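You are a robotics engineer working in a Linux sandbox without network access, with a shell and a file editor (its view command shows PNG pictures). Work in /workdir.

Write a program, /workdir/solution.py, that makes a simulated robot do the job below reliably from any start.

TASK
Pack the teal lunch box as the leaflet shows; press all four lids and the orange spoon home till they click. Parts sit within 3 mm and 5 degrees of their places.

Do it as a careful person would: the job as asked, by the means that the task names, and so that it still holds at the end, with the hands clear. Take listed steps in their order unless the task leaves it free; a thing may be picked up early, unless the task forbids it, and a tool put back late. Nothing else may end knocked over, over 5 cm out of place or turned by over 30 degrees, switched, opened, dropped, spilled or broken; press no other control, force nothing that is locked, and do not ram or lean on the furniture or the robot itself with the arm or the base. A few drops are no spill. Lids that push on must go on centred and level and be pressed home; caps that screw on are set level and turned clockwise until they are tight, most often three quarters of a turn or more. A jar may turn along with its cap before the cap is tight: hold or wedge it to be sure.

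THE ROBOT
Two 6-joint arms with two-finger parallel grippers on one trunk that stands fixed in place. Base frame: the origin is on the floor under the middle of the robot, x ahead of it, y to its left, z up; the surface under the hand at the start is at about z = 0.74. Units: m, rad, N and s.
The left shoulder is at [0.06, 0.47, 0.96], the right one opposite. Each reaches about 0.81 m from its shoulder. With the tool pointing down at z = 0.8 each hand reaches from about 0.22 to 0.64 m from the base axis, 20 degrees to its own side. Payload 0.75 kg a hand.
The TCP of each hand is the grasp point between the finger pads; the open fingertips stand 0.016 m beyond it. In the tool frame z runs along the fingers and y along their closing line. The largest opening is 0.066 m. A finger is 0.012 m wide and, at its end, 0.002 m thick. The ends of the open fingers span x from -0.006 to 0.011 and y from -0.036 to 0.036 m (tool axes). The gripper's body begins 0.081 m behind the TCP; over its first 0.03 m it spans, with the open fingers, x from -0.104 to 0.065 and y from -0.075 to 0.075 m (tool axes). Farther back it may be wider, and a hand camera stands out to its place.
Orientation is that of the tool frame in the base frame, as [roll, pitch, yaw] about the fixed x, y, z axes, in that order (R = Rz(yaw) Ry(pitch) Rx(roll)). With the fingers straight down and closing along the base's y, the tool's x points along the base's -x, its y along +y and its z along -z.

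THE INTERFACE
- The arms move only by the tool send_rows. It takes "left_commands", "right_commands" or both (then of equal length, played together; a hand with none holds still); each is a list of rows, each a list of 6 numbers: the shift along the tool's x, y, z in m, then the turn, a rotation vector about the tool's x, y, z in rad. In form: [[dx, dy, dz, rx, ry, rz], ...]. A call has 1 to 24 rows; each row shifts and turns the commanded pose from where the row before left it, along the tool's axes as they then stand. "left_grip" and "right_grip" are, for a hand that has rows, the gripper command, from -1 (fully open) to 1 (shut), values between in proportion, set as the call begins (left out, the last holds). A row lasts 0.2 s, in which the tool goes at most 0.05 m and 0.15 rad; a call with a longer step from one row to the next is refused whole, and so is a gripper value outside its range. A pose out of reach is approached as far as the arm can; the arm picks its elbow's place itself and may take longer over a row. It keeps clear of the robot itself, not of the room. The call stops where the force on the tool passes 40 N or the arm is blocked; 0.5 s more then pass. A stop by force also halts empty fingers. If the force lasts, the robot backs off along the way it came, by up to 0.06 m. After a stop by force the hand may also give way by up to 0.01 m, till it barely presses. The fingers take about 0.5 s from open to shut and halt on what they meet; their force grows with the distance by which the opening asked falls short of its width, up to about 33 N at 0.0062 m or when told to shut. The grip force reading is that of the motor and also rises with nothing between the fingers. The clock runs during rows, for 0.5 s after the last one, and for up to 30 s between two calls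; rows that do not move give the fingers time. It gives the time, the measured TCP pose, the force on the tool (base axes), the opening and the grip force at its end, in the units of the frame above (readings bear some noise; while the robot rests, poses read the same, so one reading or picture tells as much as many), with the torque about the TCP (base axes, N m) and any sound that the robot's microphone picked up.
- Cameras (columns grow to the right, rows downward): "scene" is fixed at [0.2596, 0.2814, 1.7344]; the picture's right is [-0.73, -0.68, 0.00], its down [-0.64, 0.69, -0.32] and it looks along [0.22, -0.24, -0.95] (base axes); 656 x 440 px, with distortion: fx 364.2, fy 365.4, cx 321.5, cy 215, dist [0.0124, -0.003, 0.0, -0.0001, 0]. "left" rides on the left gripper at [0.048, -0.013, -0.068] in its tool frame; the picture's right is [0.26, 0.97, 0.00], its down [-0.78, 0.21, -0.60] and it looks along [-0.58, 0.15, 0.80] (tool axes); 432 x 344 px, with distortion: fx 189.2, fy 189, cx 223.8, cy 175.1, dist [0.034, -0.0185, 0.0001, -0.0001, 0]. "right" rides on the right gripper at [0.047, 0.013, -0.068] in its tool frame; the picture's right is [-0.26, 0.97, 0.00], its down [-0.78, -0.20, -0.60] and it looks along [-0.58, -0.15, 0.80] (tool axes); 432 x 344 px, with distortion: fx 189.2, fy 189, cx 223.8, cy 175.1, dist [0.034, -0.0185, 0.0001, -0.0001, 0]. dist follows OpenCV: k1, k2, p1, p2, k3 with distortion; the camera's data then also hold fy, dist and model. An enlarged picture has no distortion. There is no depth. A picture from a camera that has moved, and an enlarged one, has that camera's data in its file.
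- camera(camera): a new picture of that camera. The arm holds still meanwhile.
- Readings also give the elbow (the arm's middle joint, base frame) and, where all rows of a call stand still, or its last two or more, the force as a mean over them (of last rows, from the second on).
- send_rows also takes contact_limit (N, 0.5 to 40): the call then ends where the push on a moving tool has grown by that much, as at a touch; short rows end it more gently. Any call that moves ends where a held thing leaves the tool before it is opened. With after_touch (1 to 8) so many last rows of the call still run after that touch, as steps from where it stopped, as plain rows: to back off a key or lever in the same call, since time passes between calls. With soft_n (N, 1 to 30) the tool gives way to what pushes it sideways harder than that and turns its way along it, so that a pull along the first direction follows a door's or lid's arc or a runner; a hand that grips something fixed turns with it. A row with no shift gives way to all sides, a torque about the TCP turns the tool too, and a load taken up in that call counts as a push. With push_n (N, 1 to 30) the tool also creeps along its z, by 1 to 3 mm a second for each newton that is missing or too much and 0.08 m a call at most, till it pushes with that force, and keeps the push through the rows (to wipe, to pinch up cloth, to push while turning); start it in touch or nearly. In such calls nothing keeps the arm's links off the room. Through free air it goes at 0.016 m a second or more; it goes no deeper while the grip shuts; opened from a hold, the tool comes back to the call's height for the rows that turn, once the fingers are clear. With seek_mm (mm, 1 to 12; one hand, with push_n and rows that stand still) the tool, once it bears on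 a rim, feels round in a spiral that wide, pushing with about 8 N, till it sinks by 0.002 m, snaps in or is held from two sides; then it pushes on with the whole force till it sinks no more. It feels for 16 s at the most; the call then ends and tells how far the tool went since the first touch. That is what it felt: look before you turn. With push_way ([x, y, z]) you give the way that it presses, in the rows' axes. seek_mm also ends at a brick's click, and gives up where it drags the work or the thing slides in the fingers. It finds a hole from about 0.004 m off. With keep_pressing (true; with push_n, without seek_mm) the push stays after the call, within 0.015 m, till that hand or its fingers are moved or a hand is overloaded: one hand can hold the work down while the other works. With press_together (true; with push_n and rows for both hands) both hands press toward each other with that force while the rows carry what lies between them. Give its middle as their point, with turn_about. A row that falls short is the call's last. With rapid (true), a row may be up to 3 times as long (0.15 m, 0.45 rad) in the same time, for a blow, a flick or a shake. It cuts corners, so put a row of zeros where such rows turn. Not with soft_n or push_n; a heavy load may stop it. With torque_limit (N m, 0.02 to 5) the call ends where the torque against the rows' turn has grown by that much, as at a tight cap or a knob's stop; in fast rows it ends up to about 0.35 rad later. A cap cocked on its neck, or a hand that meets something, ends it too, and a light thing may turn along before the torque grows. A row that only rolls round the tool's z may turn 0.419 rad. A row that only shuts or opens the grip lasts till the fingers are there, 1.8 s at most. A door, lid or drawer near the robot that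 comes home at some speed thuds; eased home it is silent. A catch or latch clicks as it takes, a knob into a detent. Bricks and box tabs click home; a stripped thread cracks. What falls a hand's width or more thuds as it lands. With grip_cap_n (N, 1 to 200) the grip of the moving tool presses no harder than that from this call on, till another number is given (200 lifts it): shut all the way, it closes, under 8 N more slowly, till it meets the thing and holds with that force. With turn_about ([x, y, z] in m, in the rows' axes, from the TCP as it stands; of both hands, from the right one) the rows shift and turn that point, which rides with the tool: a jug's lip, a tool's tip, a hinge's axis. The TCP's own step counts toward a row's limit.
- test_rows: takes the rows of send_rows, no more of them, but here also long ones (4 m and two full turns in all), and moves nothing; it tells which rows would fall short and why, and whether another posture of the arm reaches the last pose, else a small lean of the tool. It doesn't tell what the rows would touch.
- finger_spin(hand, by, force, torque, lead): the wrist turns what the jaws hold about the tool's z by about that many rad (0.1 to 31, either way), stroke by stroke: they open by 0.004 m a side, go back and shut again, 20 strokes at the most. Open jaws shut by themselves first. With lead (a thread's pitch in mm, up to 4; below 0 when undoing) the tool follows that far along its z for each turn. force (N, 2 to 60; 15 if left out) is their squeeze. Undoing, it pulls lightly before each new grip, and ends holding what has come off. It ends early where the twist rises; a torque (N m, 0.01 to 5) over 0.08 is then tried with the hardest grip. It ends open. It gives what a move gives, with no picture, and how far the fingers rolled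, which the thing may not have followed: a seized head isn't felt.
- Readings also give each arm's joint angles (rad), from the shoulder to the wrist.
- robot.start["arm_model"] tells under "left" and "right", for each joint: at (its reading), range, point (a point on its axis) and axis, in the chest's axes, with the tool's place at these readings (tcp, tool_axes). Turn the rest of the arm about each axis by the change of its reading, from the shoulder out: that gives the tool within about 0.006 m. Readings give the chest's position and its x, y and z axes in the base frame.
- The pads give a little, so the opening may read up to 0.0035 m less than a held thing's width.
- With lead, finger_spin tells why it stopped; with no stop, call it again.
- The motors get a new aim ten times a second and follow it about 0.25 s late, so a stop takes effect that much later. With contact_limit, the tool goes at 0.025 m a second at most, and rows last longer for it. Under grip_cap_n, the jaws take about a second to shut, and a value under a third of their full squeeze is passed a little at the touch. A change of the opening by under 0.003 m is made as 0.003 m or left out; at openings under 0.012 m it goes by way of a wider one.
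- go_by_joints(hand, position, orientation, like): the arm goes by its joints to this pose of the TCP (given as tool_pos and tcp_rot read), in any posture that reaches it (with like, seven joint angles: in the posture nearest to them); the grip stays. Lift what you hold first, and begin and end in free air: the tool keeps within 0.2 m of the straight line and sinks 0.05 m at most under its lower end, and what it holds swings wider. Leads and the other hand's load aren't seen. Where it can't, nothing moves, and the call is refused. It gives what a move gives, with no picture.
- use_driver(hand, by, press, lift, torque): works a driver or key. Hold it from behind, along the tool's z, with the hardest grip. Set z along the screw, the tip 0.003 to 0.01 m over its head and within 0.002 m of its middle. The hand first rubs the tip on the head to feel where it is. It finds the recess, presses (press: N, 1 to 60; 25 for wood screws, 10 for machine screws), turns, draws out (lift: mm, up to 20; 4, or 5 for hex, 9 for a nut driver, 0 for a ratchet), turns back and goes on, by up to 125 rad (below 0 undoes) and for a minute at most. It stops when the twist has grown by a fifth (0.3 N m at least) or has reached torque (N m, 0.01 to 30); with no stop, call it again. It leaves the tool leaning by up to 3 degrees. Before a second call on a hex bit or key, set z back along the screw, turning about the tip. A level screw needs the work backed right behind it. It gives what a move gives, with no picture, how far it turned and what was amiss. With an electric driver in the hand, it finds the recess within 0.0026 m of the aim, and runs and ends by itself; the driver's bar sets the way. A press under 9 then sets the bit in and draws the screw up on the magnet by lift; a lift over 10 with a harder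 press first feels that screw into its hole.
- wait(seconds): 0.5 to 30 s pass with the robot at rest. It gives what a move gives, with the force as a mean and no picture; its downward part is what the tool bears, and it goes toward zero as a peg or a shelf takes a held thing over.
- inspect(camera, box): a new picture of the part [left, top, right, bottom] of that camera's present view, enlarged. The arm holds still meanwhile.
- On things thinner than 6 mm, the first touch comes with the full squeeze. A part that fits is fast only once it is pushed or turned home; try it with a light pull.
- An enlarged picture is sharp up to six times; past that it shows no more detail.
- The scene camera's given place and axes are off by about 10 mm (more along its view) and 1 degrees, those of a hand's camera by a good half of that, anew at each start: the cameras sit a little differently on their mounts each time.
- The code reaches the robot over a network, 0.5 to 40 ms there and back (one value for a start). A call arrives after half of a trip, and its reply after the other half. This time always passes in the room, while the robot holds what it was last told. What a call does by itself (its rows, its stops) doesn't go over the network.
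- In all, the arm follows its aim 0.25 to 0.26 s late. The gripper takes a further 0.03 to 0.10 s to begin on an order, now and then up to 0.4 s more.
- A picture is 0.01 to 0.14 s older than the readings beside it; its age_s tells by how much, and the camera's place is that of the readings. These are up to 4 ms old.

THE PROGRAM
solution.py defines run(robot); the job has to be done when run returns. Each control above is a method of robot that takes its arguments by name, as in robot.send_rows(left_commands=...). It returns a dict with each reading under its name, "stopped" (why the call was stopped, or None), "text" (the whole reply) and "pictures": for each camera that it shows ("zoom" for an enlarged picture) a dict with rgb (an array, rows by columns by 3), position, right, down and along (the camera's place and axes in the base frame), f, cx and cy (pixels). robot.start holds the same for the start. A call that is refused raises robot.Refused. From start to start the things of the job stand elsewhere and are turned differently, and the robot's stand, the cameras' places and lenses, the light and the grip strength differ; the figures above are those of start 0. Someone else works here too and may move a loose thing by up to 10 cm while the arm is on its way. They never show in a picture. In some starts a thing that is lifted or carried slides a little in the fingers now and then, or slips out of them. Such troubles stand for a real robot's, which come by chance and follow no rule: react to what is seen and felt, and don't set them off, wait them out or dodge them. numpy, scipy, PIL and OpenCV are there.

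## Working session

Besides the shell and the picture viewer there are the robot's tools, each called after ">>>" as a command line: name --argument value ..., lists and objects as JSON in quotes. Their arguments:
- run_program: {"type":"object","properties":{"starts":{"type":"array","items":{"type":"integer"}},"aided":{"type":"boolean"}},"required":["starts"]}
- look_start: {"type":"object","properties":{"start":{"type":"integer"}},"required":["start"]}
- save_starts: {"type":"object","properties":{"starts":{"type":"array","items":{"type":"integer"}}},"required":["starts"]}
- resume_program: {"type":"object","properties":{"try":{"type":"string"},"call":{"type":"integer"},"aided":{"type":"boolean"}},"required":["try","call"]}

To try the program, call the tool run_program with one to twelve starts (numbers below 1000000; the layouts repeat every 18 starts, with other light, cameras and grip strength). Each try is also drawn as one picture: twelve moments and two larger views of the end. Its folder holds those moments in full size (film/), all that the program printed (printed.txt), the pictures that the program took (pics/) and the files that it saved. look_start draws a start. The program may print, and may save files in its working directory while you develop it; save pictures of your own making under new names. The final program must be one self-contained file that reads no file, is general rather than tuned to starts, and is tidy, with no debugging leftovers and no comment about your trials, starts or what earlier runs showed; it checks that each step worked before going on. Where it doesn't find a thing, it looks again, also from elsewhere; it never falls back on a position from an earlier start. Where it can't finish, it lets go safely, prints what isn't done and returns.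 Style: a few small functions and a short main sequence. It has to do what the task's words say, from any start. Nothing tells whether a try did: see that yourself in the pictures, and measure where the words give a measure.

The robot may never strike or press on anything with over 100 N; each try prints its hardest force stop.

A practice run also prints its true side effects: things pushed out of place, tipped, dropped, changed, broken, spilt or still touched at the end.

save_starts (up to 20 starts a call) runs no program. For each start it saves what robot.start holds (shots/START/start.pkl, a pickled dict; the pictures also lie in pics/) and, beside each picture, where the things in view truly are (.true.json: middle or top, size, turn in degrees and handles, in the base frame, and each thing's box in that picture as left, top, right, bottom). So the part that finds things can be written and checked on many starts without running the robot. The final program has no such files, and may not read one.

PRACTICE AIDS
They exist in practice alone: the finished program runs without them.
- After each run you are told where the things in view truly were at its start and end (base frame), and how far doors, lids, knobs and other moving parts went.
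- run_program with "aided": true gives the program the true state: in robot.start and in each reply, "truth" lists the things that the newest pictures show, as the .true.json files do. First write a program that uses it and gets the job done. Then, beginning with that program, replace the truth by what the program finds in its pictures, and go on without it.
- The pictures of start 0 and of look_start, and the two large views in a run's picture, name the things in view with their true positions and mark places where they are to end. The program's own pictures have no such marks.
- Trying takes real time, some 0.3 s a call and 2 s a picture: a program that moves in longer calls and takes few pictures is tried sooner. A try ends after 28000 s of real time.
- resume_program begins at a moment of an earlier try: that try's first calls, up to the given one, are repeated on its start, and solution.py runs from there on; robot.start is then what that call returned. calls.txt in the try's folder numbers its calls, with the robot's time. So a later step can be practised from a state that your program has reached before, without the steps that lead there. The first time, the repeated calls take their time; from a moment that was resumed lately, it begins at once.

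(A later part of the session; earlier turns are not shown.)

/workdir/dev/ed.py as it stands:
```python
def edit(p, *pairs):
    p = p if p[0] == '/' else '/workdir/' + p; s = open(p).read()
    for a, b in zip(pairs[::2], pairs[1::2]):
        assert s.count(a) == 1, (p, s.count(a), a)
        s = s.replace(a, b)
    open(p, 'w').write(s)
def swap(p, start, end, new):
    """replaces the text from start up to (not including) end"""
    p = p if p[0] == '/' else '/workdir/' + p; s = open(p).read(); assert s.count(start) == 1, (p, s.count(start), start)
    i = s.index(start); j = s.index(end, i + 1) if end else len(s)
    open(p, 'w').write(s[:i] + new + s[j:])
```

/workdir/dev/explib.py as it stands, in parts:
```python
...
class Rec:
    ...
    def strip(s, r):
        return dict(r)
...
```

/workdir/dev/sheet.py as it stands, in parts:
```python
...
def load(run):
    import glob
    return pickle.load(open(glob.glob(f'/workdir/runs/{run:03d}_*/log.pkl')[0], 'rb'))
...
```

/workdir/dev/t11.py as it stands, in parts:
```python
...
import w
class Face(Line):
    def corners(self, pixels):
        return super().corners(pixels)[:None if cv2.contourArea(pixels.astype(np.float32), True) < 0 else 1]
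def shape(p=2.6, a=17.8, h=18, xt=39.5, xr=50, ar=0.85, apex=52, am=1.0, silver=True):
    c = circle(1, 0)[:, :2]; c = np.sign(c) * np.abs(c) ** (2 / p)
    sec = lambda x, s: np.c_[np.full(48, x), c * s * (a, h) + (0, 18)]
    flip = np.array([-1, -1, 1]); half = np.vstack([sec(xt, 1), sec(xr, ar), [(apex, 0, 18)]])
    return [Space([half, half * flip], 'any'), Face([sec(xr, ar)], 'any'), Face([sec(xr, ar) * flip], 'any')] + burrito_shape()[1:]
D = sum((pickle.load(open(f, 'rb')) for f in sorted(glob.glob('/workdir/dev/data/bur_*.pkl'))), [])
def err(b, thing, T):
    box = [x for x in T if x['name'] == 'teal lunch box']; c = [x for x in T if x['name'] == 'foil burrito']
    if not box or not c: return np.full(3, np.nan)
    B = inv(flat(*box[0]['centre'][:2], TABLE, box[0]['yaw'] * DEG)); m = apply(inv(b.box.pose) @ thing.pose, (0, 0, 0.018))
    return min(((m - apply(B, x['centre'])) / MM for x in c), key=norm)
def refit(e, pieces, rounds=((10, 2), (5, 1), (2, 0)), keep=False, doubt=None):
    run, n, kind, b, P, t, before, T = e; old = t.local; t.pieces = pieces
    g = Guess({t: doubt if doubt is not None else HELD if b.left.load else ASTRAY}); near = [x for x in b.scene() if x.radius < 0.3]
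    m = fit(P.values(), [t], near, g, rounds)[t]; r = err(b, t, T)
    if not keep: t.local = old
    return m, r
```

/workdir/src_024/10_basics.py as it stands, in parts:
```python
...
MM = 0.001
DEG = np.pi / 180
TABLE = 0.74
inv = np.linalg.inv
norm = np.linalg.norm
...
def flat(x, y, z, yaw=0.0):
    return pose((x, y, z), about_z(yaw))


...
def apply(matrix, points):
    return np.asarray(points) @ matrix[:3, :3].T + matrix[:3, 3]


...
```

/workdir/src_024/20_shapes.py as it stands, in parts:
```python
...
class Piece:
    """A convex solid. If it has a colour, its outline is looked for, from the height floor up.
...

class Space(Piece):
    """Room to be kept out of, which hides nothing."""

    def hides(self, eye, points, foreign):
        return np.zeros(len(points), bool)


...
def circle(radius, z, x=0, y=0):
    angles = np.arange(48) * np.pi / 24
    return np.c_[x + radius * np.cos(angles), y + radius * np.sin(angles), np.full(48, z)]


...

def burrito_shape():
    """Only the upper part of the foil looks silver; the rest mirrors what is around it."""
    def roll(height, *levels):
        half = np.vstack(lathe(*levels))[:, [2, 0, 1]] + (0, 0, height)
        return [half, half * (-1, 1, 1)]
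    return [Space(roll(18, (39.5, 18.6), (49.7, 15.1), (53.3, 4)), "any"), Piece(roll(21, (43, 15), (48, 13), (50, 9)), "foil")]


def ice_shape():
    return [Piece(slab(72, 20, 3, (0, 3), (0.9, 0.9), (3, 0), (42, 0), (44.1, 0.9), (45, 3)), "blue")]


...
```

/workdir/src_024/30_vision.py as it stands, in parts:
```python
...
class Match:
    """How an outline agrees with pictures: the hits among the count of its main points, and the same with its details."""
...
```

```bash
cd /workdir/dev; export OMP_NUM_THREADS=1; cat > t13.py <<'EOF'
from t11 import *
kw = dict(p=2.78, a=17.7, h=18.2, xt=39.5, xr=49.7, ar=0.83, apex=52.9)
def nosilver(p): p[-1].colour = None; return p
def report(name, pcs, **k):
    R = {}
    for e in D:
        if e[3].left.load or e[2] == 'end': e[5].local = e[6]
        m, r = refit(e, pcs, **k) if pcs else (Match(), err(e[3], e[5], e[7])); R.setdefault(e[2], []).append(np.r_[r, m.share, m.all_hits / max(m.all_count, 1)])
    print('##', name)
    for kind in ('first', 'gate', 'end'):
        E = np.array(R[kind]); E = E[~np.isnan(E[:, 0])]; print(f'{kind:6}', len(E), 'mean', E.mean(0), 'sd', E.std(0)[:3], 'max', np.abs(E).max(0)[:3], flush=True)
report('prior', None)
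report('old', burrito_shape())
report('new', shape(**kw))
report('new, no silver', nosilver(shape(**kw)))
EOF
time python3 t13.py
```

```text
## prior
first  20 mean [-0.1   0.39  1.1   0.    0.  ] sd [0.99 0.66 0.95] max [2.32 1.53 3.52]
gate   40 mean [0.1  0.24 1.3  0.   0.  ] sd [1.26 0.64 1.1 ] max [3.36 1.17 5.17]
end    20 mean [0.42 0.51 0.3  0.   0.  ] sd [1.24 1.52 0.  ] max [3.26 2.72 0.3 ]
## old
first  20 mean [0.08 0.4  0.73 0.56 0.63] sd [0.82 0.87 0.84] max [2.14 1.88 2.68]
gate   40 mean [0.2  0.24 0.92 0.54 0.61] sd [0.97 0.85 1.13] max [2.58 1.81 5.2 ]
end    20 mean [0.27 0.45 0.3  0.67 0.72] sd [0.61 1.09 0.  ] max [1.28 2.49 0.3 ]
## new
first  20 mean [-0.4   0.27  0.13  0.62  0.7 ] sd [0.46 0.65 0.7 ] max [0.97 1.67 1.66]
gate   40 mean [-0.27  0.1   0.31  0.59  0.67] sd [0.64 0.61 1.28] max [2.24 1.19 6.88]
end    20 mean [0.56 0.36 0.3  0.68 0.75] sd [0.79 0.68 0.  ] max [2.17 1.39 0.3 ]
## new, no silver
first  20 mean [-0.34  0.26  0.    0.77  0.87] sd [0.52 0.66 0.61] max [0.94 1.7  1.13]
gate   40 mean [-0.35  0.09  0.15  0.77  0.87] sd [0.56 0.59 1.21] max [1.6  1.21 6.86]
end    20 mean [0.38 0.32 0.3  0.75 0.87] sd [0.87 0.68 0.  ] max [2.24 1.39 0.3 ]
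real	0m16.515s
user	0m15.660s
sys	0m0.562s
```

```bash
cd /workdir; ./p <<'EOF'
from ed import *
swap('src/20_shapes.py', 'def burrito_shape():', 'def ice_shape():', '''def burrito_shape():
    """A roll of rounded square section with flat ends. Only its upper part looks silver; the rest mirrors what is around it."""
    unit, turned = circle(1, 0)[:, [2, 0, 1]], (-1, -1, 1)
    square = np.sign(unit) * np.abs(unit) ** 0.72 * (0, 17.7, 18.2)
    rim = 0.83 * square + (49.7, 0, 18)
    half = np.vstack([square + (39.5, 0, 18), rim, (52.9, 0, 18)])
    silver = np.vstack([radius * unit + (x, 0, 21) for x, radius in ((43, 15), (48, 13), (50, 9))])
    return [Space([half, half * turned], "any"), Face([rim], "any"), Face([rim * turned], "any"), Piece([silver, silver * turned], "foil")]


''')
edit('src/20_shapes.py', '''class Space(Piece):''', '''class Face(Line):
    """The rim of a face, which shows only from the front."""

    def corners(self, pixels):
        return super().corners(pixels)[:None if cv2.contourArea(pixels.astype(np.float32), oriented=True) < 0 else 1]


class Space(Piece):''')
EOF
cd dev; OMP_NUM_THREADS=1 python3 - <<'EOF'
from t11 import *
import w
R = {}
for e in D:
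    if e[3].left.load or e[2] == 'end': e[5].local = e[6]
    m, r = refit(e, burrito_shape()); R.setdefault(e[2], []).append(np.r_[r, m.share])
for k, E in R.items(): E = np.array(E); print(k, np.nanmean(E, 0), np.nanstd(E, 0))
EOF
cd ..; ./mk dev/none.py
```

```text
pre [-0.56  0.44  0.    0.76] [2.32 2.92 0.   0.09]
first [-0.38  0.27  0.11  0.62] [0.46 0.65 0.65 0.03]
gate [-0.34  0.09  0.27  0.6 ] [0.65 0.61 1.32 0.04]
end [0.6  0.38 0.3  0.68] [0.74 0.69 0.   0.1 ]
```

>>> run_program --starts '[0,2,8,12,13,16,17,10]' --aided true

```text
start 0: the program ran to its end; ended at 1403 s after 788 calls; force stops 0; side effects: none; picture: runs/025_start0/film.png
truly, at the start (base frame, m): teal lunch box middle [0.475, -0.005, 0.769], turned -90.0 degrees; long divider middle [0.525, -0.283, 0.767], turned -85.0 degrees; short divider middle [0.577, -0.218, 0.767], turned -85.0 degrees; short divider middle [0.586, -0.338, 0.767], turned -85.0 degrees; green guacamole pot middle [0.59, 0.177, 0.764], turned 2.0 degrees; red salsa pot middle [0.558, 0.326, 0.764], turned 115.0 degrees; yellow queso pot middle [0.587, 0.253, 0.764], turned 2.0 degrees; foil burrito middle [0.415, 0.291, 0.762], turned -88.0 degrees; foil burrito middle [0.34, 0.288, 0.762], turned -88.0 degrees; blue ice pack middle [0.319, 0.178, 0.766], turned 125.0 degrees; mandarin middle [0.421, 0.178, 0.762], turned 2.0 degrees; green pot lid middle [0.503, 0.25, 0.749], turned 2.0 degrees; red pot lid middle [0.506, 0.174, 0.749], turned 2.0 degrees; yellow pot lid middle [0.478, 0.329, 0.749], turned -84.0 degrees; lunch box lid middle [0.362, -0.295, 0.757], turned -85.0 degrees; orange spoon middle [0.481, -0.286, 0.749], turned -85.0 degrees
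truly, at the end (base frame, m): teal lunch box middle [0.364, 0.003, 0.769], turned -91.0 degrees; green guacamole pot middle [0.41, 0.072, 0.764], turned 46.0 degrees; red salsa pot middle [0.409, 0.004, 0.764], turned 118.0 degrees; yellow queso pot middle [0.408, -0.066, 0.764], turned -13.0 degrees; foil burrito middle [0.355, 0.055, 0.762], turned -90.0 degrees; foil burrito middle [0.31, 0.057, 0.762], turned -90.0 degrees; blue ice pack middle [0.33, -0.019, 0.766], turned 180.0 degrees; mandarin middle [0.33, -0.072, 0.762], turned -10.0 degrees; green pot lid middle [0.411, 0.072, 0.783], turned 1.0 degrees; red pot lid middle [0.409, 0.004, 0.782], turned 23.0 degrees; yellow pot lid middle [0.408, -0.066, 0.782], turned 131.0 degrees; lunch box lid middle [0.364, 0.003, 0.806], turned -90.0 degrees; orange spoon middle [0.314, -0.017, 0.807], turned -91.0 degrees; grey drying tray middle [0.452, -0.289, 0.749], turned -85.0 degrees; bamboo tray middle [0.457, 0.248, 0.745], turned -88.0 degrees

start 2: the program ran to its end; ended at 1370 s after 779 calls; force stops 0; side effects: none; picture: runs/025_start2/film.png
truly, at the start (base frame, m): teal lunch box middle [0.473, 0.042, 0.769], turned -84.0 degrees; long divider middle [0.509, -0.248, 0.767], turned -93.0 degrees; short divider middle [0.569, -0.191, 0.767], turned -93.0 degrees; short divider middle [0.563, -0.311, 0.767], turned -93.0 degrees; green guacamole pot middle [0.57, 0.234, 0.764], turned 0.0 degrees; red salsa pot middle [0.57, 0.386, 0.764], turned 0.0 degrees; yellow queso pot middle [0.57, 0.31, 0.764], turned 0.0 degrees; foil burrito middle [0.4, 0.355, 0.762], turned -90.0 degrees; foil burrito middle [0.325, 0.355, 0.762], turned -90.0 degrees; blue ice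 pack middle [0.315, 0.242, 0.766], turned 0.0 degrees; mandarin middle [0.402, 0.242, 0.762], turned 0.0 degrees; green pot lid middle [0.486, 0.31, 0.749], turned 0.0 degrees; red pot lid middle [0.486, 0.234, 0.749], turned 0.0 degrees; yellow pot lid middle [0.486, 0.386, 0.749], turned 0.0 degrees; lunch box lid middle [0.346, -0.24, 0.757], turned -93.0 degrees; orange spoon middle [0.472, -0.203, 0.749], turned -98.0 degrees
truly, at the end (base frame, m): teal lunch box middle [0.34, 0.021, 0.769], turned -90.0 degrees; long divider middle [0.35, 0.02, 0.767], turned -90.0 degrees; short divider middle [0.308, -0.017, 0.767], turned 179.0 degrees; green guacamole pot middle [0.386, 0.09, 0.764], turned 30.0 degrees; red salsa pot middle [0.385, 0.02, 0.764], turned -11.0 degrees; yellow queso pot middle [0.385, -0.05, 0.764], turned -26.0 degrees; foil burrito middle [0.33, 0.073, 0.762], turned -91.0 degrees; foil burrito middle [0.287, 0.072, 0.762], turned -90.0 degrees; blue ice pack middle [0.308, -0.002, 0.766], turned 0.0 degrees; mandarin middle [0.308, -0.053, 0.762], turned -46.0 degrees; green pot lid middle [0.386, 0.09, 0.782], turned 55.0 degrees; red pot lid middle [0.385, 0.02, 0.782], turned 45.0 degrees; yellow pot lid middle [0.385, -0.05, 0.782], turned -75.0 degrees; lunch box lid middle [0.34, 0.021, 0.806], turned -90.0 degrees; orange spoon middle [0.29, 0.001, 0.807], turned -90.0 degrees; grey drying tray middle [0.433, -0.244, 0.749], turned -93.0 degrees

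start 8: the program ran to its end; ended at 1491 s after 821 calls; force stops 0; side effects: none; picture: runs/025_start8/film.png
truly, at the start (base frame, m): teal lunch box middle [0.531, 0.094, 0.769], turned -101.0 degrees; long divider middle [0.551, -0.193, 0.767], turned -92.0 degrees; short divider middle [0.61, -0.135, 0.767], turned -92.0 degrees; short divider middle [0.606, -0.255, 0.767], turned -92.0 degrees; green guacamole pot middle [0.629, 0.271, 0.764], turned -72.0 degrees; red salsa pot middle [0.611, 0.432, 0.764], turned 0.0 degrees; yellow queso pot middle [0.611, 0.356, 0.764], turned 0.0 degrees; foil burrito middle [0.439, 0.416, 0.762], turned 98.0 degrees; foil burrito middle [0.352, 0.363, 0.762], turned -135.0 degrees; blue ice pack middle [0.357, 0.287, 0.766], turned 0.0 degrees; mandarin middle [0.444, 0.288, 0.762], turned 0.0 degrees; green pot lid middle [0.527, 0.356, 0.749], turned 0.0 degrees; red pot lid middle [0.528, 0.28, 0.749], turned 0.0 degrees; yellow pot lid middle [0.527, 0.432, 0.749], turned 0.0 degrees; lunch box lid middle [0.388, -0.187, 0.757], turned -92.0 degrees; orange spoon middle [0.507, -0.191, 0.749], turned -92.0 degrees
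truly, at the end (base frame, m): teal lunch box middle [0.394, 0.076, 0.769], turned -83.0 degrees; long divider middle [0.404, 0.077, 0.767], turned -83.0 degrees; green guacamole pot middle [0.43, 0.15, 0.764], turned -31.0 degrees; red salsa pot middle [0.439, 0.08, 0.764], turned -3.0 degrees; yellow queso pot middle [0.448, 0.011, 0.764], turned -2.0 degrees; foil burrito middle [0.377, 0.125, 0.762], turned 97.0 degrees; foil burrito middle [0.337, 0.122, 0.762], turned 97.0 degrees; blue ice pack middle [0.364, 0.049, 0.766], turned 7.0 degrees; mandarin middle [0.372, -0.002, 0.762], turned -94.0 degrees; green pot lid middle [0.43, 0.15, 0.782], turned 50.0 degrees; red pot lid middle [0.439, 0.08, 0.782], turned 51.0 degrees; yellow pot lid middle [0.448, 0.011, 0.783], turned -67.0 degrees; lunch box lid middle [0.394, 0.076, 0.806], turned -83.0 degrees; orange spoon middle [0.347, 0.049, 0.807], turned -83.0 degrees; grey drying tray middle [0.472, -0.19, 0.749], turned -92.0 degrees; bamboo tray middle [0.481, 0.356, 0.745], turned -90.0 degrees

start 12: the program ran to its end; ended at 1569 s after 878 calls; force stops 0; side effects: none; picture: runs/025_start12/film.png
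truly, at the start (base frame, m): teal lunch box middle [0.475, 0.045, 0.769], turned -90.0 degrees; long divider middle [0.502, -0.233, 0.767], turned -87.0 degrees; short divider middle [0.555, -0.17, 0.767], turned -87.0 degrees; short divider middle [0.562, -0.289, 0.767], turned -87.0 degrees; green guacamole pot middle [0.576, 0.226, 0.764], turned 0.0 degrees; red salsa pot middle [0.577, 0.378, 0.764], turned 0.0 degrees; yellow queso pot middle [0.576, 0.302, 0.764], turned 0.0 degrees; foil burrito middle [0.424, 0.341, 0.762], turned -83.0 degrees; foil burrito middle [0.312, 0.321, 0.762], turned 120.0 degrees; blue ice pack middle [0.321, 0.236, 0.766], turned 0.0 degrees; mandarin middle [0.408, 0.235, 0.762], turned 0.0 degrees; green pot lid middle [0.492, 0.303, 0.749], turned 0.0 degrees; red pot lid middle [0.492, 0.227, 0.749], turned 0.0 degrees; yellow pot lid middle [0.493, 0.379, 0.749], turned 0.0 degrees; lunch box lid middle [0.339, -0.243, 0.757], turned -87.0 degrees; orange spoon middle [0.458, -0.236, 0.749], turned -87.0 degrees
truly, at the end (base frame, m): teal lunch box middle [0.34, 0.019, 0.769], turned -90.0 degrees; long divider middle [0.351, 0.019, 0.767], turned -90.0 degrees; green guacamole pot middle [0.385, 0.088, 0.764], turned 44.0 degrees; red salsa pot middle [0.384, 0.02, 0.764], turned -9.0 degrees; yellow queso pot middle [0.386, -0.051, 0.764], turned 31.0 degrees; foil burrito middle [0.329, 0.072, 0.762], turned -90.0 degrees; foil burrito middle [0.285, 0.071, 0.762], turned 91.0 degrees; blue ice pack middle [0.308, -0.004, 0.766], turned 1.0 degrees; mandarin middle [0.307, -0.056, 0.762], turned -86.0 degrees; green pot lid middle [0.385, 0.088, 0.782], turned -1.0 degrees; red pot lid middle [0.384, 0.02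, 0.783], turned 31.0 degrees; yellow pot lid middle [0.386, -0.051, 0.782], turned -74.0 degrees; lunch box lid middle [0.34, 0.019, 0.806], turned -90.0 degrees; orange spoon middle [0.29, -0.002, 0.807], turned -89.0 degrees; grey drying tray middle [0.427, -0.238, 0.749], turned -86.0 degrees; bamboo tray middle [0.446, 0.303, 0.745], turned -90.0 degrees

start 13: the program ran to its end; ended at 1451 s after 807 calls; force stops 0; side effects: none; picture: runs/025_start13/film.png
truly, at the start (base frame, m): teal lunch box middle [0.534, 0.087, 0.769], turned -87.0 degrees; long divider middle [0.562, -0.19, 0.767], turned -86.0 degrees; short divider middle [0.615, -0.126, 0.767], turned -86.0 degrees; short divider middle [0.623, -0.246, 0.767], turned -86.0 degrees; green guacamole pot middle [0.636, 0.271, 0.764], turned -2.0 degrees; red salsa pot middle [0.642, 0.422, 0.764], turned -2.0 degrees; yellow queso pot middle [0.639, 0.346, 0.764], turned -2.0 degrees; foil burrito middle [0.471, 0.399, 0.762], turned -92.0 degrees; foil burrito middle [0.396, 0.402, 0.762], turned -92.0 degrees; blue ice pack middle [0.388, 0.309, 0.766], turned -154.0 degrees; mandarin middle [0.469, 0.286, 0.762], turned -2.0 degrees; green pot lid middle [0.555, 0.35, 0.749], turned -2.0 degrees; red pot lid middle [0.552, 0.274, 0.749], turned -2.0 degrees; yellow pot lid middle [0.559, 0.426, 0.749], turned -2.0 degrees; lunch box lid middle [0.4, -0.2, 0.757], turned -86.0 degrees; orange spoon middle [0.518, -0.193, 0.749], turned -86.0 degrees
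truly, at the end (base frame, m): teal lunch box middle [0.402, 0.062, 0.769], turned -86.0 degrees; green guacamole pot middle [0.444, 0.135, 0.764], turned 33.0 degrees; red salsa pot middle [0.448, 0.065, 0.764], turned -8.0 degrees; yellow queso pot middle [0.452, -0.005, 0.764], turned 0.0 degrees; foil burrito middle [0.388, 0.114, 0.762], turned -86.0 degrees; foil burrito middle [0.345, 0.112, 0.762], turned -86.0 degrees; blue ice pack middle [0.372, 0.038, 0.766], turned -177.0 degrees; mandarin middle [0.375, -0.013, 0.762], turned -74.0 degrees; green pot lid middle [0.444, 0.135, 0.782], turned 6.0 degrees; red pot lid middle [0.448, 0.065, 0.782], turned 22.0 degrees; yellow pot lid middle [0.452, -0.005, 0.782], turned -70.0 degrees; lunch box lid middle [0.402, 0.062, 0.806], turned -86.0 degrees; orange spoon middle [0.354, 0.039, 0.807], turned -86.0 degrees; grey drying tray middle [0.483, -0.195, 0.749], turned -86.0 degrees; bamboo tray middle [0.509, 0.352, 0.745], turned -92.0 degrees

start 16: the program ran to its end; ended at 2354 s after 1218 calls; force stops 0; side effects: none; picture: runs/025_start16/film.png
truly, at the start (base frame, m): teal lunch box middle [0.475, 0.145, 0.769], turned -90.0 degrees; long divider middle [0.522, -0.129, 0.767], turned -91.0 degrees; short divider middle [0.58, -0.07, 0.767], turned -91.0 degrees; short divider middle [0.577, -0.19, 0.767], turned -91.0 degrees; green guacamole pot middle [0.594, 0.323, 0.764], turned 1.0 degrees; red salsa pot middle [0.591, 0.475, 0.764], turned 1.0 degrees; yellow queso pot middle [0.592, 0.399, 0.764], turned 1.0 degrees; foil burrito middle [0.422, 0.441, 0.762], turned -89.0 degrees; foil burrito middle [0.347, 0.44, 0.762], turned -89.0 degrees; blue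 ice pack middle [0.339, 0.327, 0.766], turned 1.0 degrees; mandarin middle [0.426, 0.328, 0.762], turned 1.0 degrees; green pot lid middle [0.508, 0.398, 0.749], turned 1.0 degrees; red pot lid middle [0.51, 0.322, 0.749], turned 1.0 degrees; yellow pot lid middle [0.507, 0.474, 0.749], turned 1.0 degrees; lunch box lid middle [0.359, -0.125, 0.757], turned -91.0 degrees; orange spoon middle [0.478, -0.128, 0.749], turned -91.0 degrees
truly, at the end (base frame, m): teal lunch box middle [0.363, 0.136, 0.769], turned -90.0 degrees; red salsa pot middle [0.409, 0.137, 0.764], turned -14.0 degrees; yellow queso pot middle [0.409, 0.067, 0.764], turned -29.0 degrees; foil burrito middle [0.352, 0.189, 0.762], turned -90.0 degrees; foil burrito middle [0.308, 0.189, 0.762], turned -90.0 degrees; blue ice pack middle [0.331, 0.114, 0.766], turned -1.0 degrees; mandarin middle [0.33, 0.059, 0.762], turned 109.0 degrees; green pot lid middle [0.408, 0.207, 0.782], turned -24.0 degrees; red pot lid middle [0.409, 0.137, 0.783], turned -91.0 degrees; yellow pot lid middle [0.409, 0.067, 0.782], turned -29.0 degrees; lunch box lid middle [0.363, 0.136, 0.806], turned -90.0 degrees; orange spoon middle [0.313, 0.116, 0.807], turned -90.0 degrees; grey drying tray middle [0.436, -0.128, 0.749], turned -92.0 degrees; bamboo tray middle [0.463, 0.397, 0.745], turned -89.0 degrees

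start 17: the program ran to its end; ended at 1572 s after 855 calls; force stops 0; side effects: none; picture: runs/025_start17/film.png
truly, at the start (base frame, m): teal lunch box middle [0.48, 0.041, 0.769], turned 14.0 degrees; long divider middle [0.501, -0.239, 0.767], turned -91.0 degrees; short divider middle [0.559, -0.18, 0.767], turned -91.0 degrees; short divider middle [0.557, -0.3, 0.767], turned -91.0 degrees; green guacamole pot middle [0.577, 0.218, 0.764], turned -1.0 degrees; red salsa pot middle [0.578, 0.37, 0.764], turned -1.0 degrees; yellow queso pot middle [0.578, 0.294, 0.764], turned -1.0 degrees; foil burrito middle [0.419, 0.35, 0.762], turned -100.0 degrees; foil burrito middle [0.329, 0.39, 0.762], turned -179.0 degrees; blue ice pack middle [0.322, 0.228, 0.766], turned -1.0 degrees; mandarin middle [0.409, 0.227, 0.762], turned -1.0 degrees; green pot lid middle [0.494, 0.295, 0.749], turned -1.0 degrees; red pot lid middle [0.493, 0.219, 0.749], turned -1.0 degrees; yellow pot lid middle [0.494, 0.371, 0.749], turned -1.0 degrees; lunch box lid middle [0.338, -0.235, 0.757], turned -91.0 degrees; orange spoon middle [0.457, -0.238, 0.749], turned -91.0 degrees
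truly, at the end (base frame, m): teal lunch box middle [0.373, 0.07, 0.769], turned 8.0 degrees; long divider middle [0.372, 0.081, 0.767], turned 8.0 degrees; short divider middle [0.415, 0.043, 0.767], turned -82.0 degrees; green guacamole pot middle [0.298, 0.105, 0.764], turned -78.0 degrees; red salsa pot middle [0.366, 0.114, 0.764], turned -65.0 degrees; yellow queso pot middle [0.435, 0.125, 0.764], turned -52.0 degrees; foil burrito middle [0.322, 0.052, 0.762], turned 8.0 degrees; foil burrito middle [0.328, 0.009, 0.762], turned -172.0 degrees; blue ice pack middle [0.4, 0.04, 0.766], turned -82.0 degrees; mandarin middle [0.45, 0.048, 0.762], turned 7.0 degrees; green pot lid middle [0.298, 0.105, 0.782], turned -33.0 degrees; red pot lid middle [0.366, 0.114, 0.782], turned 23.0 degrees; yellow pot lid middle [0.435, 0.125, 0.782], turned 7.0 degrees; lunch box lid middle [0.373, 0.07, 0.806], turned 8.0 degrees; orange spoon middle [0.4, 0.023, 0.807], turned 8.0 degrees; grey drying tray middle [0.423, -0.237, 0.749], turned -91.0 degrees

start 10: the program ran to its end; ended at 1496 s after 845 calls; force stops 0; side effects: none; picture: runs/025_start10/film.png
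truly, at the start (base frame, m): teal lunch box middle [0.506, -0.013, 0.769], turned 177.0 degrees; long divider middle [0.507, -0.282, 0.767], turned -94.0 degrees; short divider middle [0.568, -0.226, 0.767], turned -94.0 degrees; short divider middle [0.56, -0.345, 0.767], turned -94.0 degrees; green guacamole pot middle [0.57, 0.175, 0.764], turned 4.0 degrees; red salsa pot middle [0.558, 0.327, 0.764], turned 4.0 degrees; yellow queso pot middle [0.564, 0.251, 0.764], turned 4.0 degrees; foil burrito middle [0.391, 0.283, 0.762], turned -86.0 degrees; foil burrito middle [0.316, 0.277, 0.762], turned -86.0 degrees; blue ice pack middle [0.303, 0.173, 0.766], turned -43.0 degrees; mandarin middle [0.402, 0.17, 0.762], turned 4.0 degrees; green pot lid middle [0.48, 0.245, 0.749], turned 4.0 degrees; red pot lid middle [0.486, 0.169, 0.749], turned 4.0 degrees; yellow pot lid middle [0.474, 0.32, 0.749], turned 4.0 degrees; lunch box lid middle [0.345, -0.272, 0.757], turned -94.0 degrees; orange spoon middle [0.463, -0.28, 0.749], turned -94.0 degrees
truly, at the end (base frame, m): teal lunch box middle [0.367, 0.028, 0.769], turned 180.0 degrees; green guacamole pot middle [0.437, -0.017, 0.764], turned -35.0 degrees; red salsa pot middle [0.367, -0.017, 0.764], turned -51.0 degrees; yellow queso pot middle [0.296, -0.016, 0.764], turned -85.0 degrees; foil burrito middle [0.422, 0.038, 0.762], turned 0.0 degrees; foil burrito middle [0.42, 0.081, 0.762], turned 0.0 degrees; blue ice pack middle [0.344, 0.06, 0.766], turned -90.0 degrees; mandarin middle [0.291, 0.06, 0.762], turned 23.0 degrees; green pot lid middle [0.437, -0.017, 0.782], turned 18.0 degrees; red pot lid middle [0.367, -0.017, 0.782], turned 1.0 degrees; yellow pot lid middle [0.296, -0.016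, 0.782], turned -20.0 degrees; lunch box lid middle [0.367, 0.028, 0.806], turned 180.0 degrees; orange spoon middle [0.346, 0.078, 0.807], turned 180.0 degrees; bamboo tray middle [0.435, 0.241, 0.745], turned -86.0 degrees; grey drying tray middle [0.431, -0.277, 0.749], turned -93.0 degrees
```

```bash
cd /workdir; ls runs/025_start0 | grep -v '^v0'; ls runs/025_start0/film | head -30; ls runs/025_start0/pics | head -5; cat runs/025_start0/printed.txt | head; for s in 0 2 8 12 13 16 17 10; do echo "== $s"; grep -E "TROUBLE|SLID|Traceback|heard.*thud|stopped" runs/025_start$s/log.txt | cut -c1-150; done
```

```text
calls.txt
film
film.png
log.pkl
log.txt
pics
printed.txt
solution.py
states.pkl
00_0s.png
01_47s.png
02_98s.png
03_144s.png
04_229s.png
05_324s.png
06_500s.png
07_688s.png
08_852s.png
09_1000s.png
10_1234s.png
11_1403s.png
000_left.json
000_left.png
000_right.json
000_right.png
000_scene.json
== 0
[101 200 365] TROUBLE short divider: the fingers did not get down to the short divider
[694 1263 1872]    !! {'stopped': 'stopped in row 4 (right hand): the held thing left the tool; the commanded pose is now the measured one', 'stopped 
[694 1263 1872] TROUBLE lunch box lid: the right arm was stopped: stopped in row 4 (right hand): the held thing left the tool; the commanded pose is n
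[789 1403 2041] TROUBLE The lunch box is packed and closed.
== 2
[28 54 106] TROUBLE long divider: the teal lunch box is not where it was
[780 1370 1953] TROUBLE The lunch box is packed and closed.
== 8
[364 663 1152] TROUBLE red pot lid: the red pot lid is not where it was
[544 996 1543]    !! {'stopped': 'stopped in row 7 (left hand): the held thing left the tool; the commanded pose is now the measured one', 'stopped in
[544 996 1543] TROUBLE foil burrito: the left arm was stopped: stopped in row 7 (left hand): the held thing left the tool; the commanded pose is now t
[822 1491 2119] TROUBLE Not done: foil burrito
== 12
[696 1263 1814] TROUBLE mandarin: the mandarin did not go down on to its seat
[879 1569 2162] TROUBLE The lunch box is packed and closed.
== 13
[144 268 523] TROUBLE short divider: the short divider is not where it was
[280 497 943] TROUBLE yellow queso pot: the yellow queso pot is not where it was
[808 1451 2120] TROUBLE The lunch box is packed and closed.
== 16
[112 224 400] TROUBLE short divider: no grip reaches both the thing and its place
[122 241 434] TROUBLE short divider: no grip reaches both the thing and its place
[132 258 465] TROUBLE short divider: no grip reaches both the thing and its place
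[142 274 495] TROUBLE short divider: no grip reaches both the thing and its place
[152 290 525] TROUBLE short divider: no grip reaches both the thing and its place
[162 306 550] TROUBLE short divider: no grip reaches both the thing and its place
[244 472 831] TROUBLE short divider: the short divider did not go down on to its seat
[355 680 1142] TROUBLE short divider: the short divider did not go down on to its seat
[377 715 1185] TROUBLE short divider: the short divider did not go down on to its seat
[987 1904 2530] TROUBLE mandarin: the mandarin did not go down on to its seat
[1161 2241 2948] TROUBLE orange spoon: the orange spoon did not click
[1219 2354 3124] TROUBLE The lunch box is packed and closed.
== 17
[39 78 143] TROUBLE long divider: the fingers did not close on the teal lunch box as they should
[856 1572 2264] TROUBLE The lunch box is packed and closed.
== 10
[750 1340 1915] TROUBLE lunch box lid: the lunch box lid did not go down on to its seat
[846 1496 2094] TROUBLE The lunch box is packed and closed.
```

```bash
cd /workdir; cat > judge <<'EOF'
#!/usr/bin/env python3
# judge RUN...: end errors from the truth in aided logs;  judge - : from pasted "truly, at the end" lines
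import sys, re, glob, pickle, numpy as np
P = {'long divider': [(0, 10.5)], 'short divider': [(6, -32.5), (38, -32.5)], 'green guacamole pot': [(-70, 45)], 'red salsa pot': [(0, 45)], 'yellow queso pot': [(70, 45)], 'green pot lid': [(-70, 45)], 'red pot lid': [(0, 45)], 'yellow pot lid': [(70, 45)],
     'foil burrito': [(-53.2, -54.3), (-53.2, -10.8)], 'blue ice pack': [(22, -32.5)], 'mandarin': [(75.2, -32.5)], 'lunch box lid': [(0, 0)], 'orange spoon': [(20.5, -50)]}
Z = {'long divider': 767, 'short divider': 767, 'green guacamole pot': 764, 'red salsa pot': 764, 'yellow queso pot': 764, 'green pot lid': 782.3, 'red pot lid': 782.3, 'yellow pot lid': 782.3, 'foil burrito': 762, 'blue ice pack': 766, 'mandarin': 762, 'lunch box lid': 806, 'orange spoon': 807}
YAW = {'long divider': 0, 'short divider': 90, 'foil burrito': 0, 'blue ice pack': 90, 'lunch box lid': 0, 'orange spoon': 0}
def one(T, out):
    box = next((x for x in T if x['name'] == 'teal lunch box'), None)
    if not box: return
    a = np.radians(box['yaw']); R = np.array([[np.cos(a), np.sin(a)], [-np.sin(a), np.cos(a)]])
    for x in T:
        if x['name'] in P:
            p = R @ (np.array(x['centre'][:2]) - box['centre'][:2]) * 1000; k = int(np.argmin([np.hypot(*(p - q)) for q in P[x['name']]])); e = p - P[x['name']][k]
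            per = 360 if x['name'] in ('orange spoon', 'long divider', 'lunch box lid') else 180
            yaw = (x['yaw'] - box['yaw'] - YAW[x['name']] + per / 2) % per - per / 2 if x['name'] in YAW else 0
            if np.hypot(*e) < 40 or (x['name'], k) not in out: out[x['name'], k] = (e, x['centre'][2] * 1000 - Z[x['name']], yaw, x.get('tilt') or 0)
def show(tag, out):
    s = ''; bad = []
    for n in P:
        for k in range(len(P[n])):
            if (n, k) not in out: s += f' [{n}: unseen]'; continue
            e, z, yaw, t = out[n, k]; r = np.hypot(*e)
            if r > 3 or abs(z) > 1.1 or abs(yaw) > 5 or 5 < t < 175: bad.append(f'{n}{k} {e.round(1)} z{z:.0f} yaw{yaw:.0f} t{t}')
            if n in ('foil burrito', 'blue ice pack', 'mandarin') or r > 2: s += f' {n.split()[-1][:4]}({e[0]:.1f},{e[1]:.1f})={r:.1f}'
    print(tag, 'BAD ' + '; '.join(bad) if bad else 'ok', s)
if sys.argv[1] == '-':
    for i, l in enumerate(l for l in sys.stdin if 'middle' in l):
        T = [dict(name=m[0].split(': ')[-1].strip(), centre=[float(v) for v in m[1].split(',')], yaw=float(m[2])) for m in re.findall(r'([^;]*?) (?:middle )?\[([^\]]*)\], turned (\S+)', l)]; out = {}; one(T, out); show(i, out)
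else:
    for run in sys.argv[1:]:
        for d in sorted(glob.glob(f'/workdir/runs/{run}*/log.pkl')):
            out = {}
            for e in pickle.load(open(d, 'rb')): one(e[2].get('truth') or [], out)
            show(d.split('/')[-2], out)
EOF
chmod +x judge; ./judge 025; ./lg 025_start8 520 660 | cut -c1-170
```

```text
025_start0 ok  burr(0.2,-0.6)=0.7 burr(1.4,0.9)=1.6 pack(0.6,-1.1)=1.3 mand(0.4,-0.2)=0.4
025_start10 ok  burr(0.2,1.3)=1.3 burr(-1.8,0.8)=2.0 pack(1.0,0.5)=1.1 mand(0.8,0.5)=0.9
025_start12 ok  burr(1.2,-0.7)=1.4 burr(0.2,-0.2)=0.3 pack(1.0,0.5)=1.1 mand(-0.2,-0.5)=0.5
025_start13 ok  burr(-0.7,0.9)=1.1 burr(0.4,0.5)=0.6 pack(-0.2,0.9)=0.9 mand(-2.3,0.3)=2.3
025_start16 ok  burr(0.2,-0.7)=0.7 burr(0.2,-0.2)=0.3 pack(0.0,0.5)=0.5 mand(1.8,-0.5)=1.9
025_start17 ok  burr(0.1,0.2)=0.2 burr(0.2,0.1)=0.2 pack(0.6,-1.0)=1.1 mand(-2.0,-0.0)=2.0
025_start2 ok  burr(2.2,1.3)=2.6 burr(1.2,0.8)=1.4 pack(1.0,0.5)=1.1 mand(-1.2,0.5)=1.3
025_start8 BAD foil burrito0 [0.6 3.3] z0 yaw0 t2  burr(0.6,3.3)=3.4 burr(2.5,-0.1)=2.5 pack(1.1,-0.6)=1.3 mand(-0.5,1.2)=1.2
520 look l [-0.1 0 0.4 0 0.1 0] r [0.1 0.1 0.1 0 0 0] tealunbox:.72/193 foibur:.65/99
520  in box [-53.7 -54.1 44.2 0.4 0.1 -0.4] tilt [2, 10] map-true [-0.6 0.7 0.3]
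526 look l [-0.1 -0.1 -0.5 0 0 0] r [0.4 0.2 -0.1 0.1 0 -0.1] tealunbox:.73/236 foibur:.65/76
528 look l [0.6 1.4 1.7 0 -0.1 -0.2] tealunbox:.57/120 foibur:.69/43
528 END foil burrito [4.5 0 0] done true [-52.6 -51 -7] yaw 180 tilt [2, 2] map-true [-0.4 1.2 0.4]
528 choose_stand -> (array([391.9, 96]), -82, None) cpu 0.7
528 fetch foil burrito
528 choose_grip -> ('[0 0 18] [0 0 0]', '.] [0 0 0]') cpu 0.1
531 look l [-2.8 1.6 -0.3 -0.9 1.1 -0.2] tealunbox:.79/48 foibur:.72/60
538 look l [-0.2 0.4 -0.3 0.2 -0.1 0] tealunbox:.68/18 foibur:.74/71
541 lower True [0.7 -0.4 -0.2 0.2 -0.2 -1.1]
542 grip l 0 -> 35 3.6
543 deliver foil burrito
543 choose_seat -> (0, np.float64(28.3)) cpu 0
544 !! {'stopped': 'stopped in row 7 (left hand): the held thing left the tool; the commanded pose is now the measured one', 'stopped in row 7 (left hand)': 'the held thi
544 TROUBLE foil burrito: the left arm was stopped: stopped in row 7 (left hand): the held thing left the tool; the commanded pose is now the measured one
546 take_stock
548 look l [1.2 -0.4 0.6 0.1 0 0] tealunbox:.68/157 foibur:.59/26
549 look s [0.2 0.4 -0.3 0 0 0.1] tealunbox:.93/133 foibur:.74/57
550 look s [0.1 0.2 -4.5 0 0 0] tealunbox:.95/70
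551 look s [-0.1 -0.1 4.2 0 0 0] tealunbox:.82/42 foibur:.74/26
551 find_again foil burrito
554 look l [-0.8 3 0.5 -0.3 -0.1 0.1] tealunbox:.66/33 foibur:.43/25
554 seek -> True cpu 1.2
554 choose_stand -> (array([391.4, 94.3]), -82, None) cpu 0.8
554 fetch foil burrito
554 choose_grip -> ('[0 0 18] [0 0 0]', '.] [0 0 0]') cpu 0.1
557 look l [-0.7 -2.8 0.6 0.5 -0.6 -0.2] tealunbox:.69/22 foibur:.71/61
562 look l [0 0.2 -1.1 -0.2 0 0.1] foibur:.80/72
564 lower True [0.9 0.2 0.3 0.1 -0.3 -0.2]
565 grip l 0 -> 35 2.8
566 deliver foil burrito
566 choose_seat -> (0, np.float64(28.1)) cpu 0
569 look l [-0.8 -0.2 0.4 0.3 0.2 -0.1] r [-0.1 -0.1 0.2 0 0.1 0] tealunbox:.71/248 foibur:.67/62 foibur:.65/113
569  in box [-56 -14.7 84.1 -0.7 0.7 0.4] tilt [3, 2] map-true [-0.5 0.9 0.2]
569 choose_seat -> (0, np.float64(27.3)) cpu 0
574 look l [-0.5 0 -0.2 0 -0.3 0.2] r [-0.3 0.1 0.4 0 0.1 -0.1] tealunbox:.78/231 foibur:.73/55 foibur:.62/112
574  in box [-53.5 -10.9 51.5 -0.2 -0.1 0.8] tilt [2, 2] map-true [-0.8 0.8 0.6]
582 look l [0 -0.2 0 -0.1 0 0] r [-0.1 0.1 -0.4 0 -0.1 0] tealunbox:.83/198 foibur:.67/50 foibur:.59/109
582  in box [-52.4 -10.9 32.7 -0.3 0.1 0.2] tilt [2, 2] map-true [-0.7 0 -0.2]
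588 look l [-0.3 0.1 -0.6 0.1 -0.2 0.1] r [-0.1 0 -0.1 0 0 0] tealunbox:.73/263 foibur:.66/63 foibur:.57/88
590 look l [-0.8 -1.1 -0.3 0 -0.1 0.2] tealunbox:.65/110 foibur:.84/47 foibur:.60/43
590 END foil burrito [1.1 0 0] done true [-51.7 -10.8 -7] yaw 180 tilt [2, 2] map-true [-0.4 -0.1 0.4]
590 choose_stand -> (array([392.1, 95]), -82, None) cpu 0.7
590 fetch blue ice pack
590 choose_grip -> ('[0 0 37] [0 0 0]', '.] [0 0 0]') cpu 0.1
593 look l [-1.4 0.4 -1.8 -0.3 0.6 -0.8] bluicepac:.83/49
598 look l [0.1 -0.6 0.2 0 0 0.1] bluicepac:.88/56
601 lower True [0.8 -0.2 0.6 -0.1 -0.5 -0.3]
602 grip l 0 -> 19.1 28.7
603 deliver blue ice pack
603 choose_seat -> (0, np.float64(5.2)) cpu 0
606 look l [1.6 1.3 0.4 -0.2 0.6 -0.2] r [0.5 0.1 0.6 0 0 -0.1] tealunbox:.77/224 bluicepac:.87/101
606  in box [17.3 -35 82.8 -0.4 2.9 91.2] tilt [2] map-true [0 0.3 1.4]
606 choose_seat -> (0, np.float64(8.9)) cpu 0
613 look l [0.1 -0.1 -0.3 0.1 -0.1 0.1] r [0 0.1 -0.1 0 -0.1 0] tealunbox:.78/202 bluicepac:.92/103
613  in box [22 -31.2 55 0.4 -0.3 90.4] tilt [1] map-true [-0.3 0.5 1.6]
620 look l [0 -0.1 -0.1 0.1 0 0] r [0 0.1 -0.1 0 0 0] tealunbox:.78/197 bluicepac:.89/103
620  in box [22.7 -32.4 53.5 -0.7 -3 89.8] tilt [3] map-true [0.7 -0.2 1.1]
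624 lower True [-0.4 0.2 0.1 0.4 -0.1 -0.3]
626 look l [0 -0.2 0.1 -0.1 -0.1 0.1] r [0 0 -0.4 0.1 -0.1 0] tealunbox:.81/155 bluicepac:.70/66
626  in box [22 -33 14.1 -0.8 0.1 89.3] tilt [1] map-true [-0.3 0.1 -0.3]
632 look l [-0.2 0.4 -0.1 0 0.1 0] r [0 -0.1 -0.2 0 0 0] tealunbox:.78/203 bluicepac:.81/66
634 look l [0.6 0.4 -0.4 -0.1 0.1 0] tealunbox:.48/107 bluicepac:.88/36
634 END blue ice pack [0.3 0 0] done true [22.1 -32.9 -3] yaw 89 tilt [0] map-true [-0.3 0.6 0.9]
634 choose_stand -> (array([392.3 , 95.4]), -82, None) cpu 0.6
634 fetch mandarin
634 choose_grip -> ('[0 0 15] [-12 0 0]', '[-12 0 0]') cpu 0.1
637 look l [-1 -0.2 0.4 0.1 0.3 0] man:.93/50
642 look l [0.2 -0.3 -1.3 0 -0.2 0] man:.88/65
645 lower True [1.2 -0.8 0.5 0 -0.4 -1.2]
646 grip l 0 -> 46.9 4.2
647 deliver mandarin
647 choose_seat -> (-30, np.float64(5.1)) cpu 0
651 look l [0 -1.1 -0.1 0.5 -0.1 -0.4] r [0.1 0 -0.1 0 0 0] tealunbox:.74/190 man:.77/123
651  in box [74.5 -38.4 81.2 -1.7 0 -30.9] tilt [2] map-true [0.8 0.4 0.8]
651 choose_seat -> (-30, np.float64(5.7)) cpu 0
657 look l [0.2 -0.1 -1 -0.3 -0.1 0] r [-0.1 0 -0.2 0 0 0] tealunbox:.77/162 man:.76/122
657  in box [74.2 -34.2 55.5 -0.3 -1.3 -30.4] tilt [2] map-true [0.4 0.2 0.1]
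```

```bash
cd /workdir; ./lg 025_start8 480 521 -v | cut -c1-190; cat > dev/t14.py <<'EOF'
# release of burritos: truth just before and after, pick data
from w import *
for run in sys.argv[1:]:
  for d in sorted(glob.glob(f'/workdir/runs/{run}*')):
    L = pickle.load(open(d + '/log.pkl', 'rb')); box = None; rows = []
    for i, (nm, kw, r, tag) in enumerate(L):
        T = r.get('truth') or []; box = next((x for x in T if x['name'] == 'teal lunch box'), box); c = [x for x in T if x['name'] == 'foil burrito']
        if tag == 'foil burrito' and c and 'left_tool_pos' in r:
            B = inv(flat(*box['centre'][:2], TABLE, box['yaw'] * DEG)); tip = np.array(r['left_tool_pos']); x = min(c, key=lambda x: norm(tip[:2] - x['centre'][:2]))
            rows.append((i, kw.get('left_grip'), np.r_[apply(B, x['centre']) / MM, x['tilt']], r['left_grip_width'] / MM))
    held = None
    for k, (i, g, c, w) in enumerate(rows):
        if g == 1: held = k
        elif g is not None and held:
            a = rows[k - 1][2]; z = rows[min(k + 2, len(rows) - 1)][2]
            print(d[-11:], i, 'tilts', ' '.join('%d' % rows[j][2][3] for j in [held - 1, held, held + 1, held + 2, k - 1] if j < k), 'w %.1f %.1f' % (rows[held][3], rows[k - 1][3]), f'held {a[0]:.1f} {a[1]:.1f} z{a[2]:.0f} moved {z[0] - a[0]:+.1f} {z[1] - a[1]:+.1f}'); held = None
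EOF
cd dev; python3 t14.py 025
```

```text
481 swoop 3 [0.8 -0.3 0.7 -1 -0.2 0.7] dq [3.1 -0.9 11]
483 lower True [0.2 0.7 1.4 -0.5 0.1 0.7]
484 !! {'heard': 'snap'} ['heard: snap']
485 press [0.4 0.2 0.1 0 -0.1 0] -0.2:4* 0.1:-0
487 grip l 65.9 -> 66 0
489 look l [0 0 -0.2 0 0 0] r [0 0 0 0 0 0] tealunbox:.75/203 yelpotlid:.84/75
489 END yellow pot lid [0 0 0] done true [71.1 45.7 14] yaw 16 tilt [0] map-true [-0.2 0.7 -1.1]
489 choose_stand -> (array([391.7, 95.9]), -82, None) cpu 0.7
489 fetch foil burrito
489 choose_grip -> ('[0 0 18] [0 0 0]', '.] [0 0 0]') cpu 0.1
490 grip l 65.9 -> 66 0
491 swoop travel l [-0.4 -2.6 2.8 -0.8 -0.8 0.5]
492 look l [-1 -3.9 0.4 -0.9 -0.6 -0.5] foibur:.74/57 foibur:.55/36
495 swoop 3 [-1.2 -0.4 2.6 -0.8 -1.9 -0.6] dq [6.2 -8.5 -15.7]
496 look l [0.3 -0.1 -0.4 -0.1 0 0] foibur:.81/70 foibur:.59/37
497 grip l 47 -> 46.9 0
499 lower True [0.3 -0.5 -0.2 -0.3 -0.3 -0.3]
500 grip l 0 -> 35.6 4.2
501 deliver foil burrito
501 choose_seat -> (0, np.float64(35.7)) cpu 0
503 swoop travel l [-1.3 2.4 -4.6 0.6 0.3 0.1]
505 look l [0.5 -1.1 -0.7 -0.8 0.2 0.1] r [-0.1 0.1 0.5 -0.1 0.1 -0.1] tealunbox:.73/241 foibur:.61/108
505 in hand [5.1 -0.1 32.2] [-179.8 -1.1 -179.8] in box [-55.3 -55.2 86.3 -0.4 1 0] true [-54.2 -55.8 74] yaw 180 tilt [2, 10] map-true [-0.8 0.7 1.4]
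505 choose_seat -> (0, np.float64(37.5)) cpu 0
509 swoop 4 [0.9 1.6 -2.6 0 -0.1 0.1] dq [-1.2 -8.1 -1.2]
511 look l [-0.2 -0.7 -0.3 0.1 -0.1 0.1] r [-0.1 0.3 0.2 -0.1 0.1 0] tealunbox:.73/213 foibur:.64/101
511 in hand [5.3 -0.2 32.4] [-179.4 -0.4 -179.5] in box [-54.2 -53.5 54.3 0.5 -0.6 -0.1] true [-54 -53.8 43] yaw 180 tilt [2, 11] map-true [-0.5 0.2 0.4]
513 swoop 2 [0.6 0.2 -0.3 0.4 0.1 -0.4] dq [-2.7 0 -5]
515 look l [0.3 0 0.2 0.1 0.1 0] r [-0.1 0 0 0 -0.1 0] tealunbox:.69/190 foibur:.66/99
515 in hand [4.9 0 33.7] [-178.8 1.4 -179.8] in box [-53.4 -53.4 42.4 0.1 -0.7 -0.1] true [-53 -54 32] yaw 180 tilt [2, 10] map-true [-0.7 0.5 -0.6]
517 swoop 2 [0 -0.6 -1.4 0.2 0.1 -0.3] dq [-1.1 -5.4 -3.3]
518 swoop 1 [0 0.4 0.4 0.2 0 -0.3] dq [-3.2 -5.6 -3.3]
520 look l [-0.1 0 0.4 0 0.1 0] r [0.1 0.1 0.1 0 0 0] tealunbox:.72/193 foibur:.65/99
520 in hand [4.7 0.2 33.8] [-178.1 1.6 -179.7] in box [-53.7 -54.1 44.2 0.4 0.1 -0.4] true [-53.1 -54.9 33] yaw 180 tilt [2, 10] map-true [-0.6 0.7 0.3]
521 grip l 39.6 -> 39.6 0.1
/025_start0 529 tilts 2 2 3 2 2 w 34.4 34.4 held -54.0 -54.0 z59 moved +0.0 +0.0
/025_start0 566 tilts 2 1 2 2 1 w 35.1 34.9 held -53.0 -11.0 z47 moved +1.0 +2.0
025_start10 518 tilts 2 0 1 0 0 w 35.1 35.1 held -53.0 -54.0 z55 moved -1.0 +1.0
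025_start10 573 tilts 2 1 2 3 1 w 35.1 35.1 held -55.0 -11.0 z47 moved +0.0 +1.0
025_start12 521 tilts 2 2 2 2 2 w 35.3 35.3 held -52.0 -55.0 z60 moved +0.0 +0.0
025_start12 553 tilts 2 2 2 3 1 w 34.6 34.6 held -53.0 -12.0 z46 moved +1.0 +1.0
025_start13 537 tilts 2 2 2 1 1 w 34.2 34.2 held -54.0 -55.3 z57 moved +1.1 +0.9
025_start13 580 tilts 2 1 1 3 1 w 35.0 35.0 held -53.7 -11.2 z47 moved +1.0 -0.1
025_start16 755 tilts 2 1 1 2 2 w 35.0 34.4 held -53.0 -56.0 z61 moved +0.0 +1.0
025_start16 813 tilts 2 1 1 2 1 w 34.8 34.8 held -54.0 -11.0 z47 moved +1.0 +0.0
025_start17 569 tilts 2 2 2 4 2 w 34.5 34.5 held -53.1 -54.1 z55 moved -0.9 +0.9
025_start17 605 tilts 2 1 1 2 1 w 34.8 34.8 held -54.2 -9.6 z44 moved +1.0 -0.2
/025_start2 511 tilts 2 1 1 3 2 w 35.0 34.9 held -52.0 -54.0 z59 moved +0.0 +1.0
/025_start2 557 tilts 2 2 2 1 1 w 35.0 35.0 held -53.0 -10.0 z47 moved +0.0 +0.0
/025_start8 520 tilts 11 12 11 11 10 w 35.6 35.6 held -53.1 -54.9 z62 moved +0.5 +4.0
/025_start8 544 tilts 2 1 1 2 2 w 35.0 16.5 held -326.4 90.5 z22 moved +273.8 -141.4
/025_start8 582 tilts 2 1 1 3 2 w 35.0 34.7 held -51.7 -10.8 z51 moved +0.0 +0.0
```

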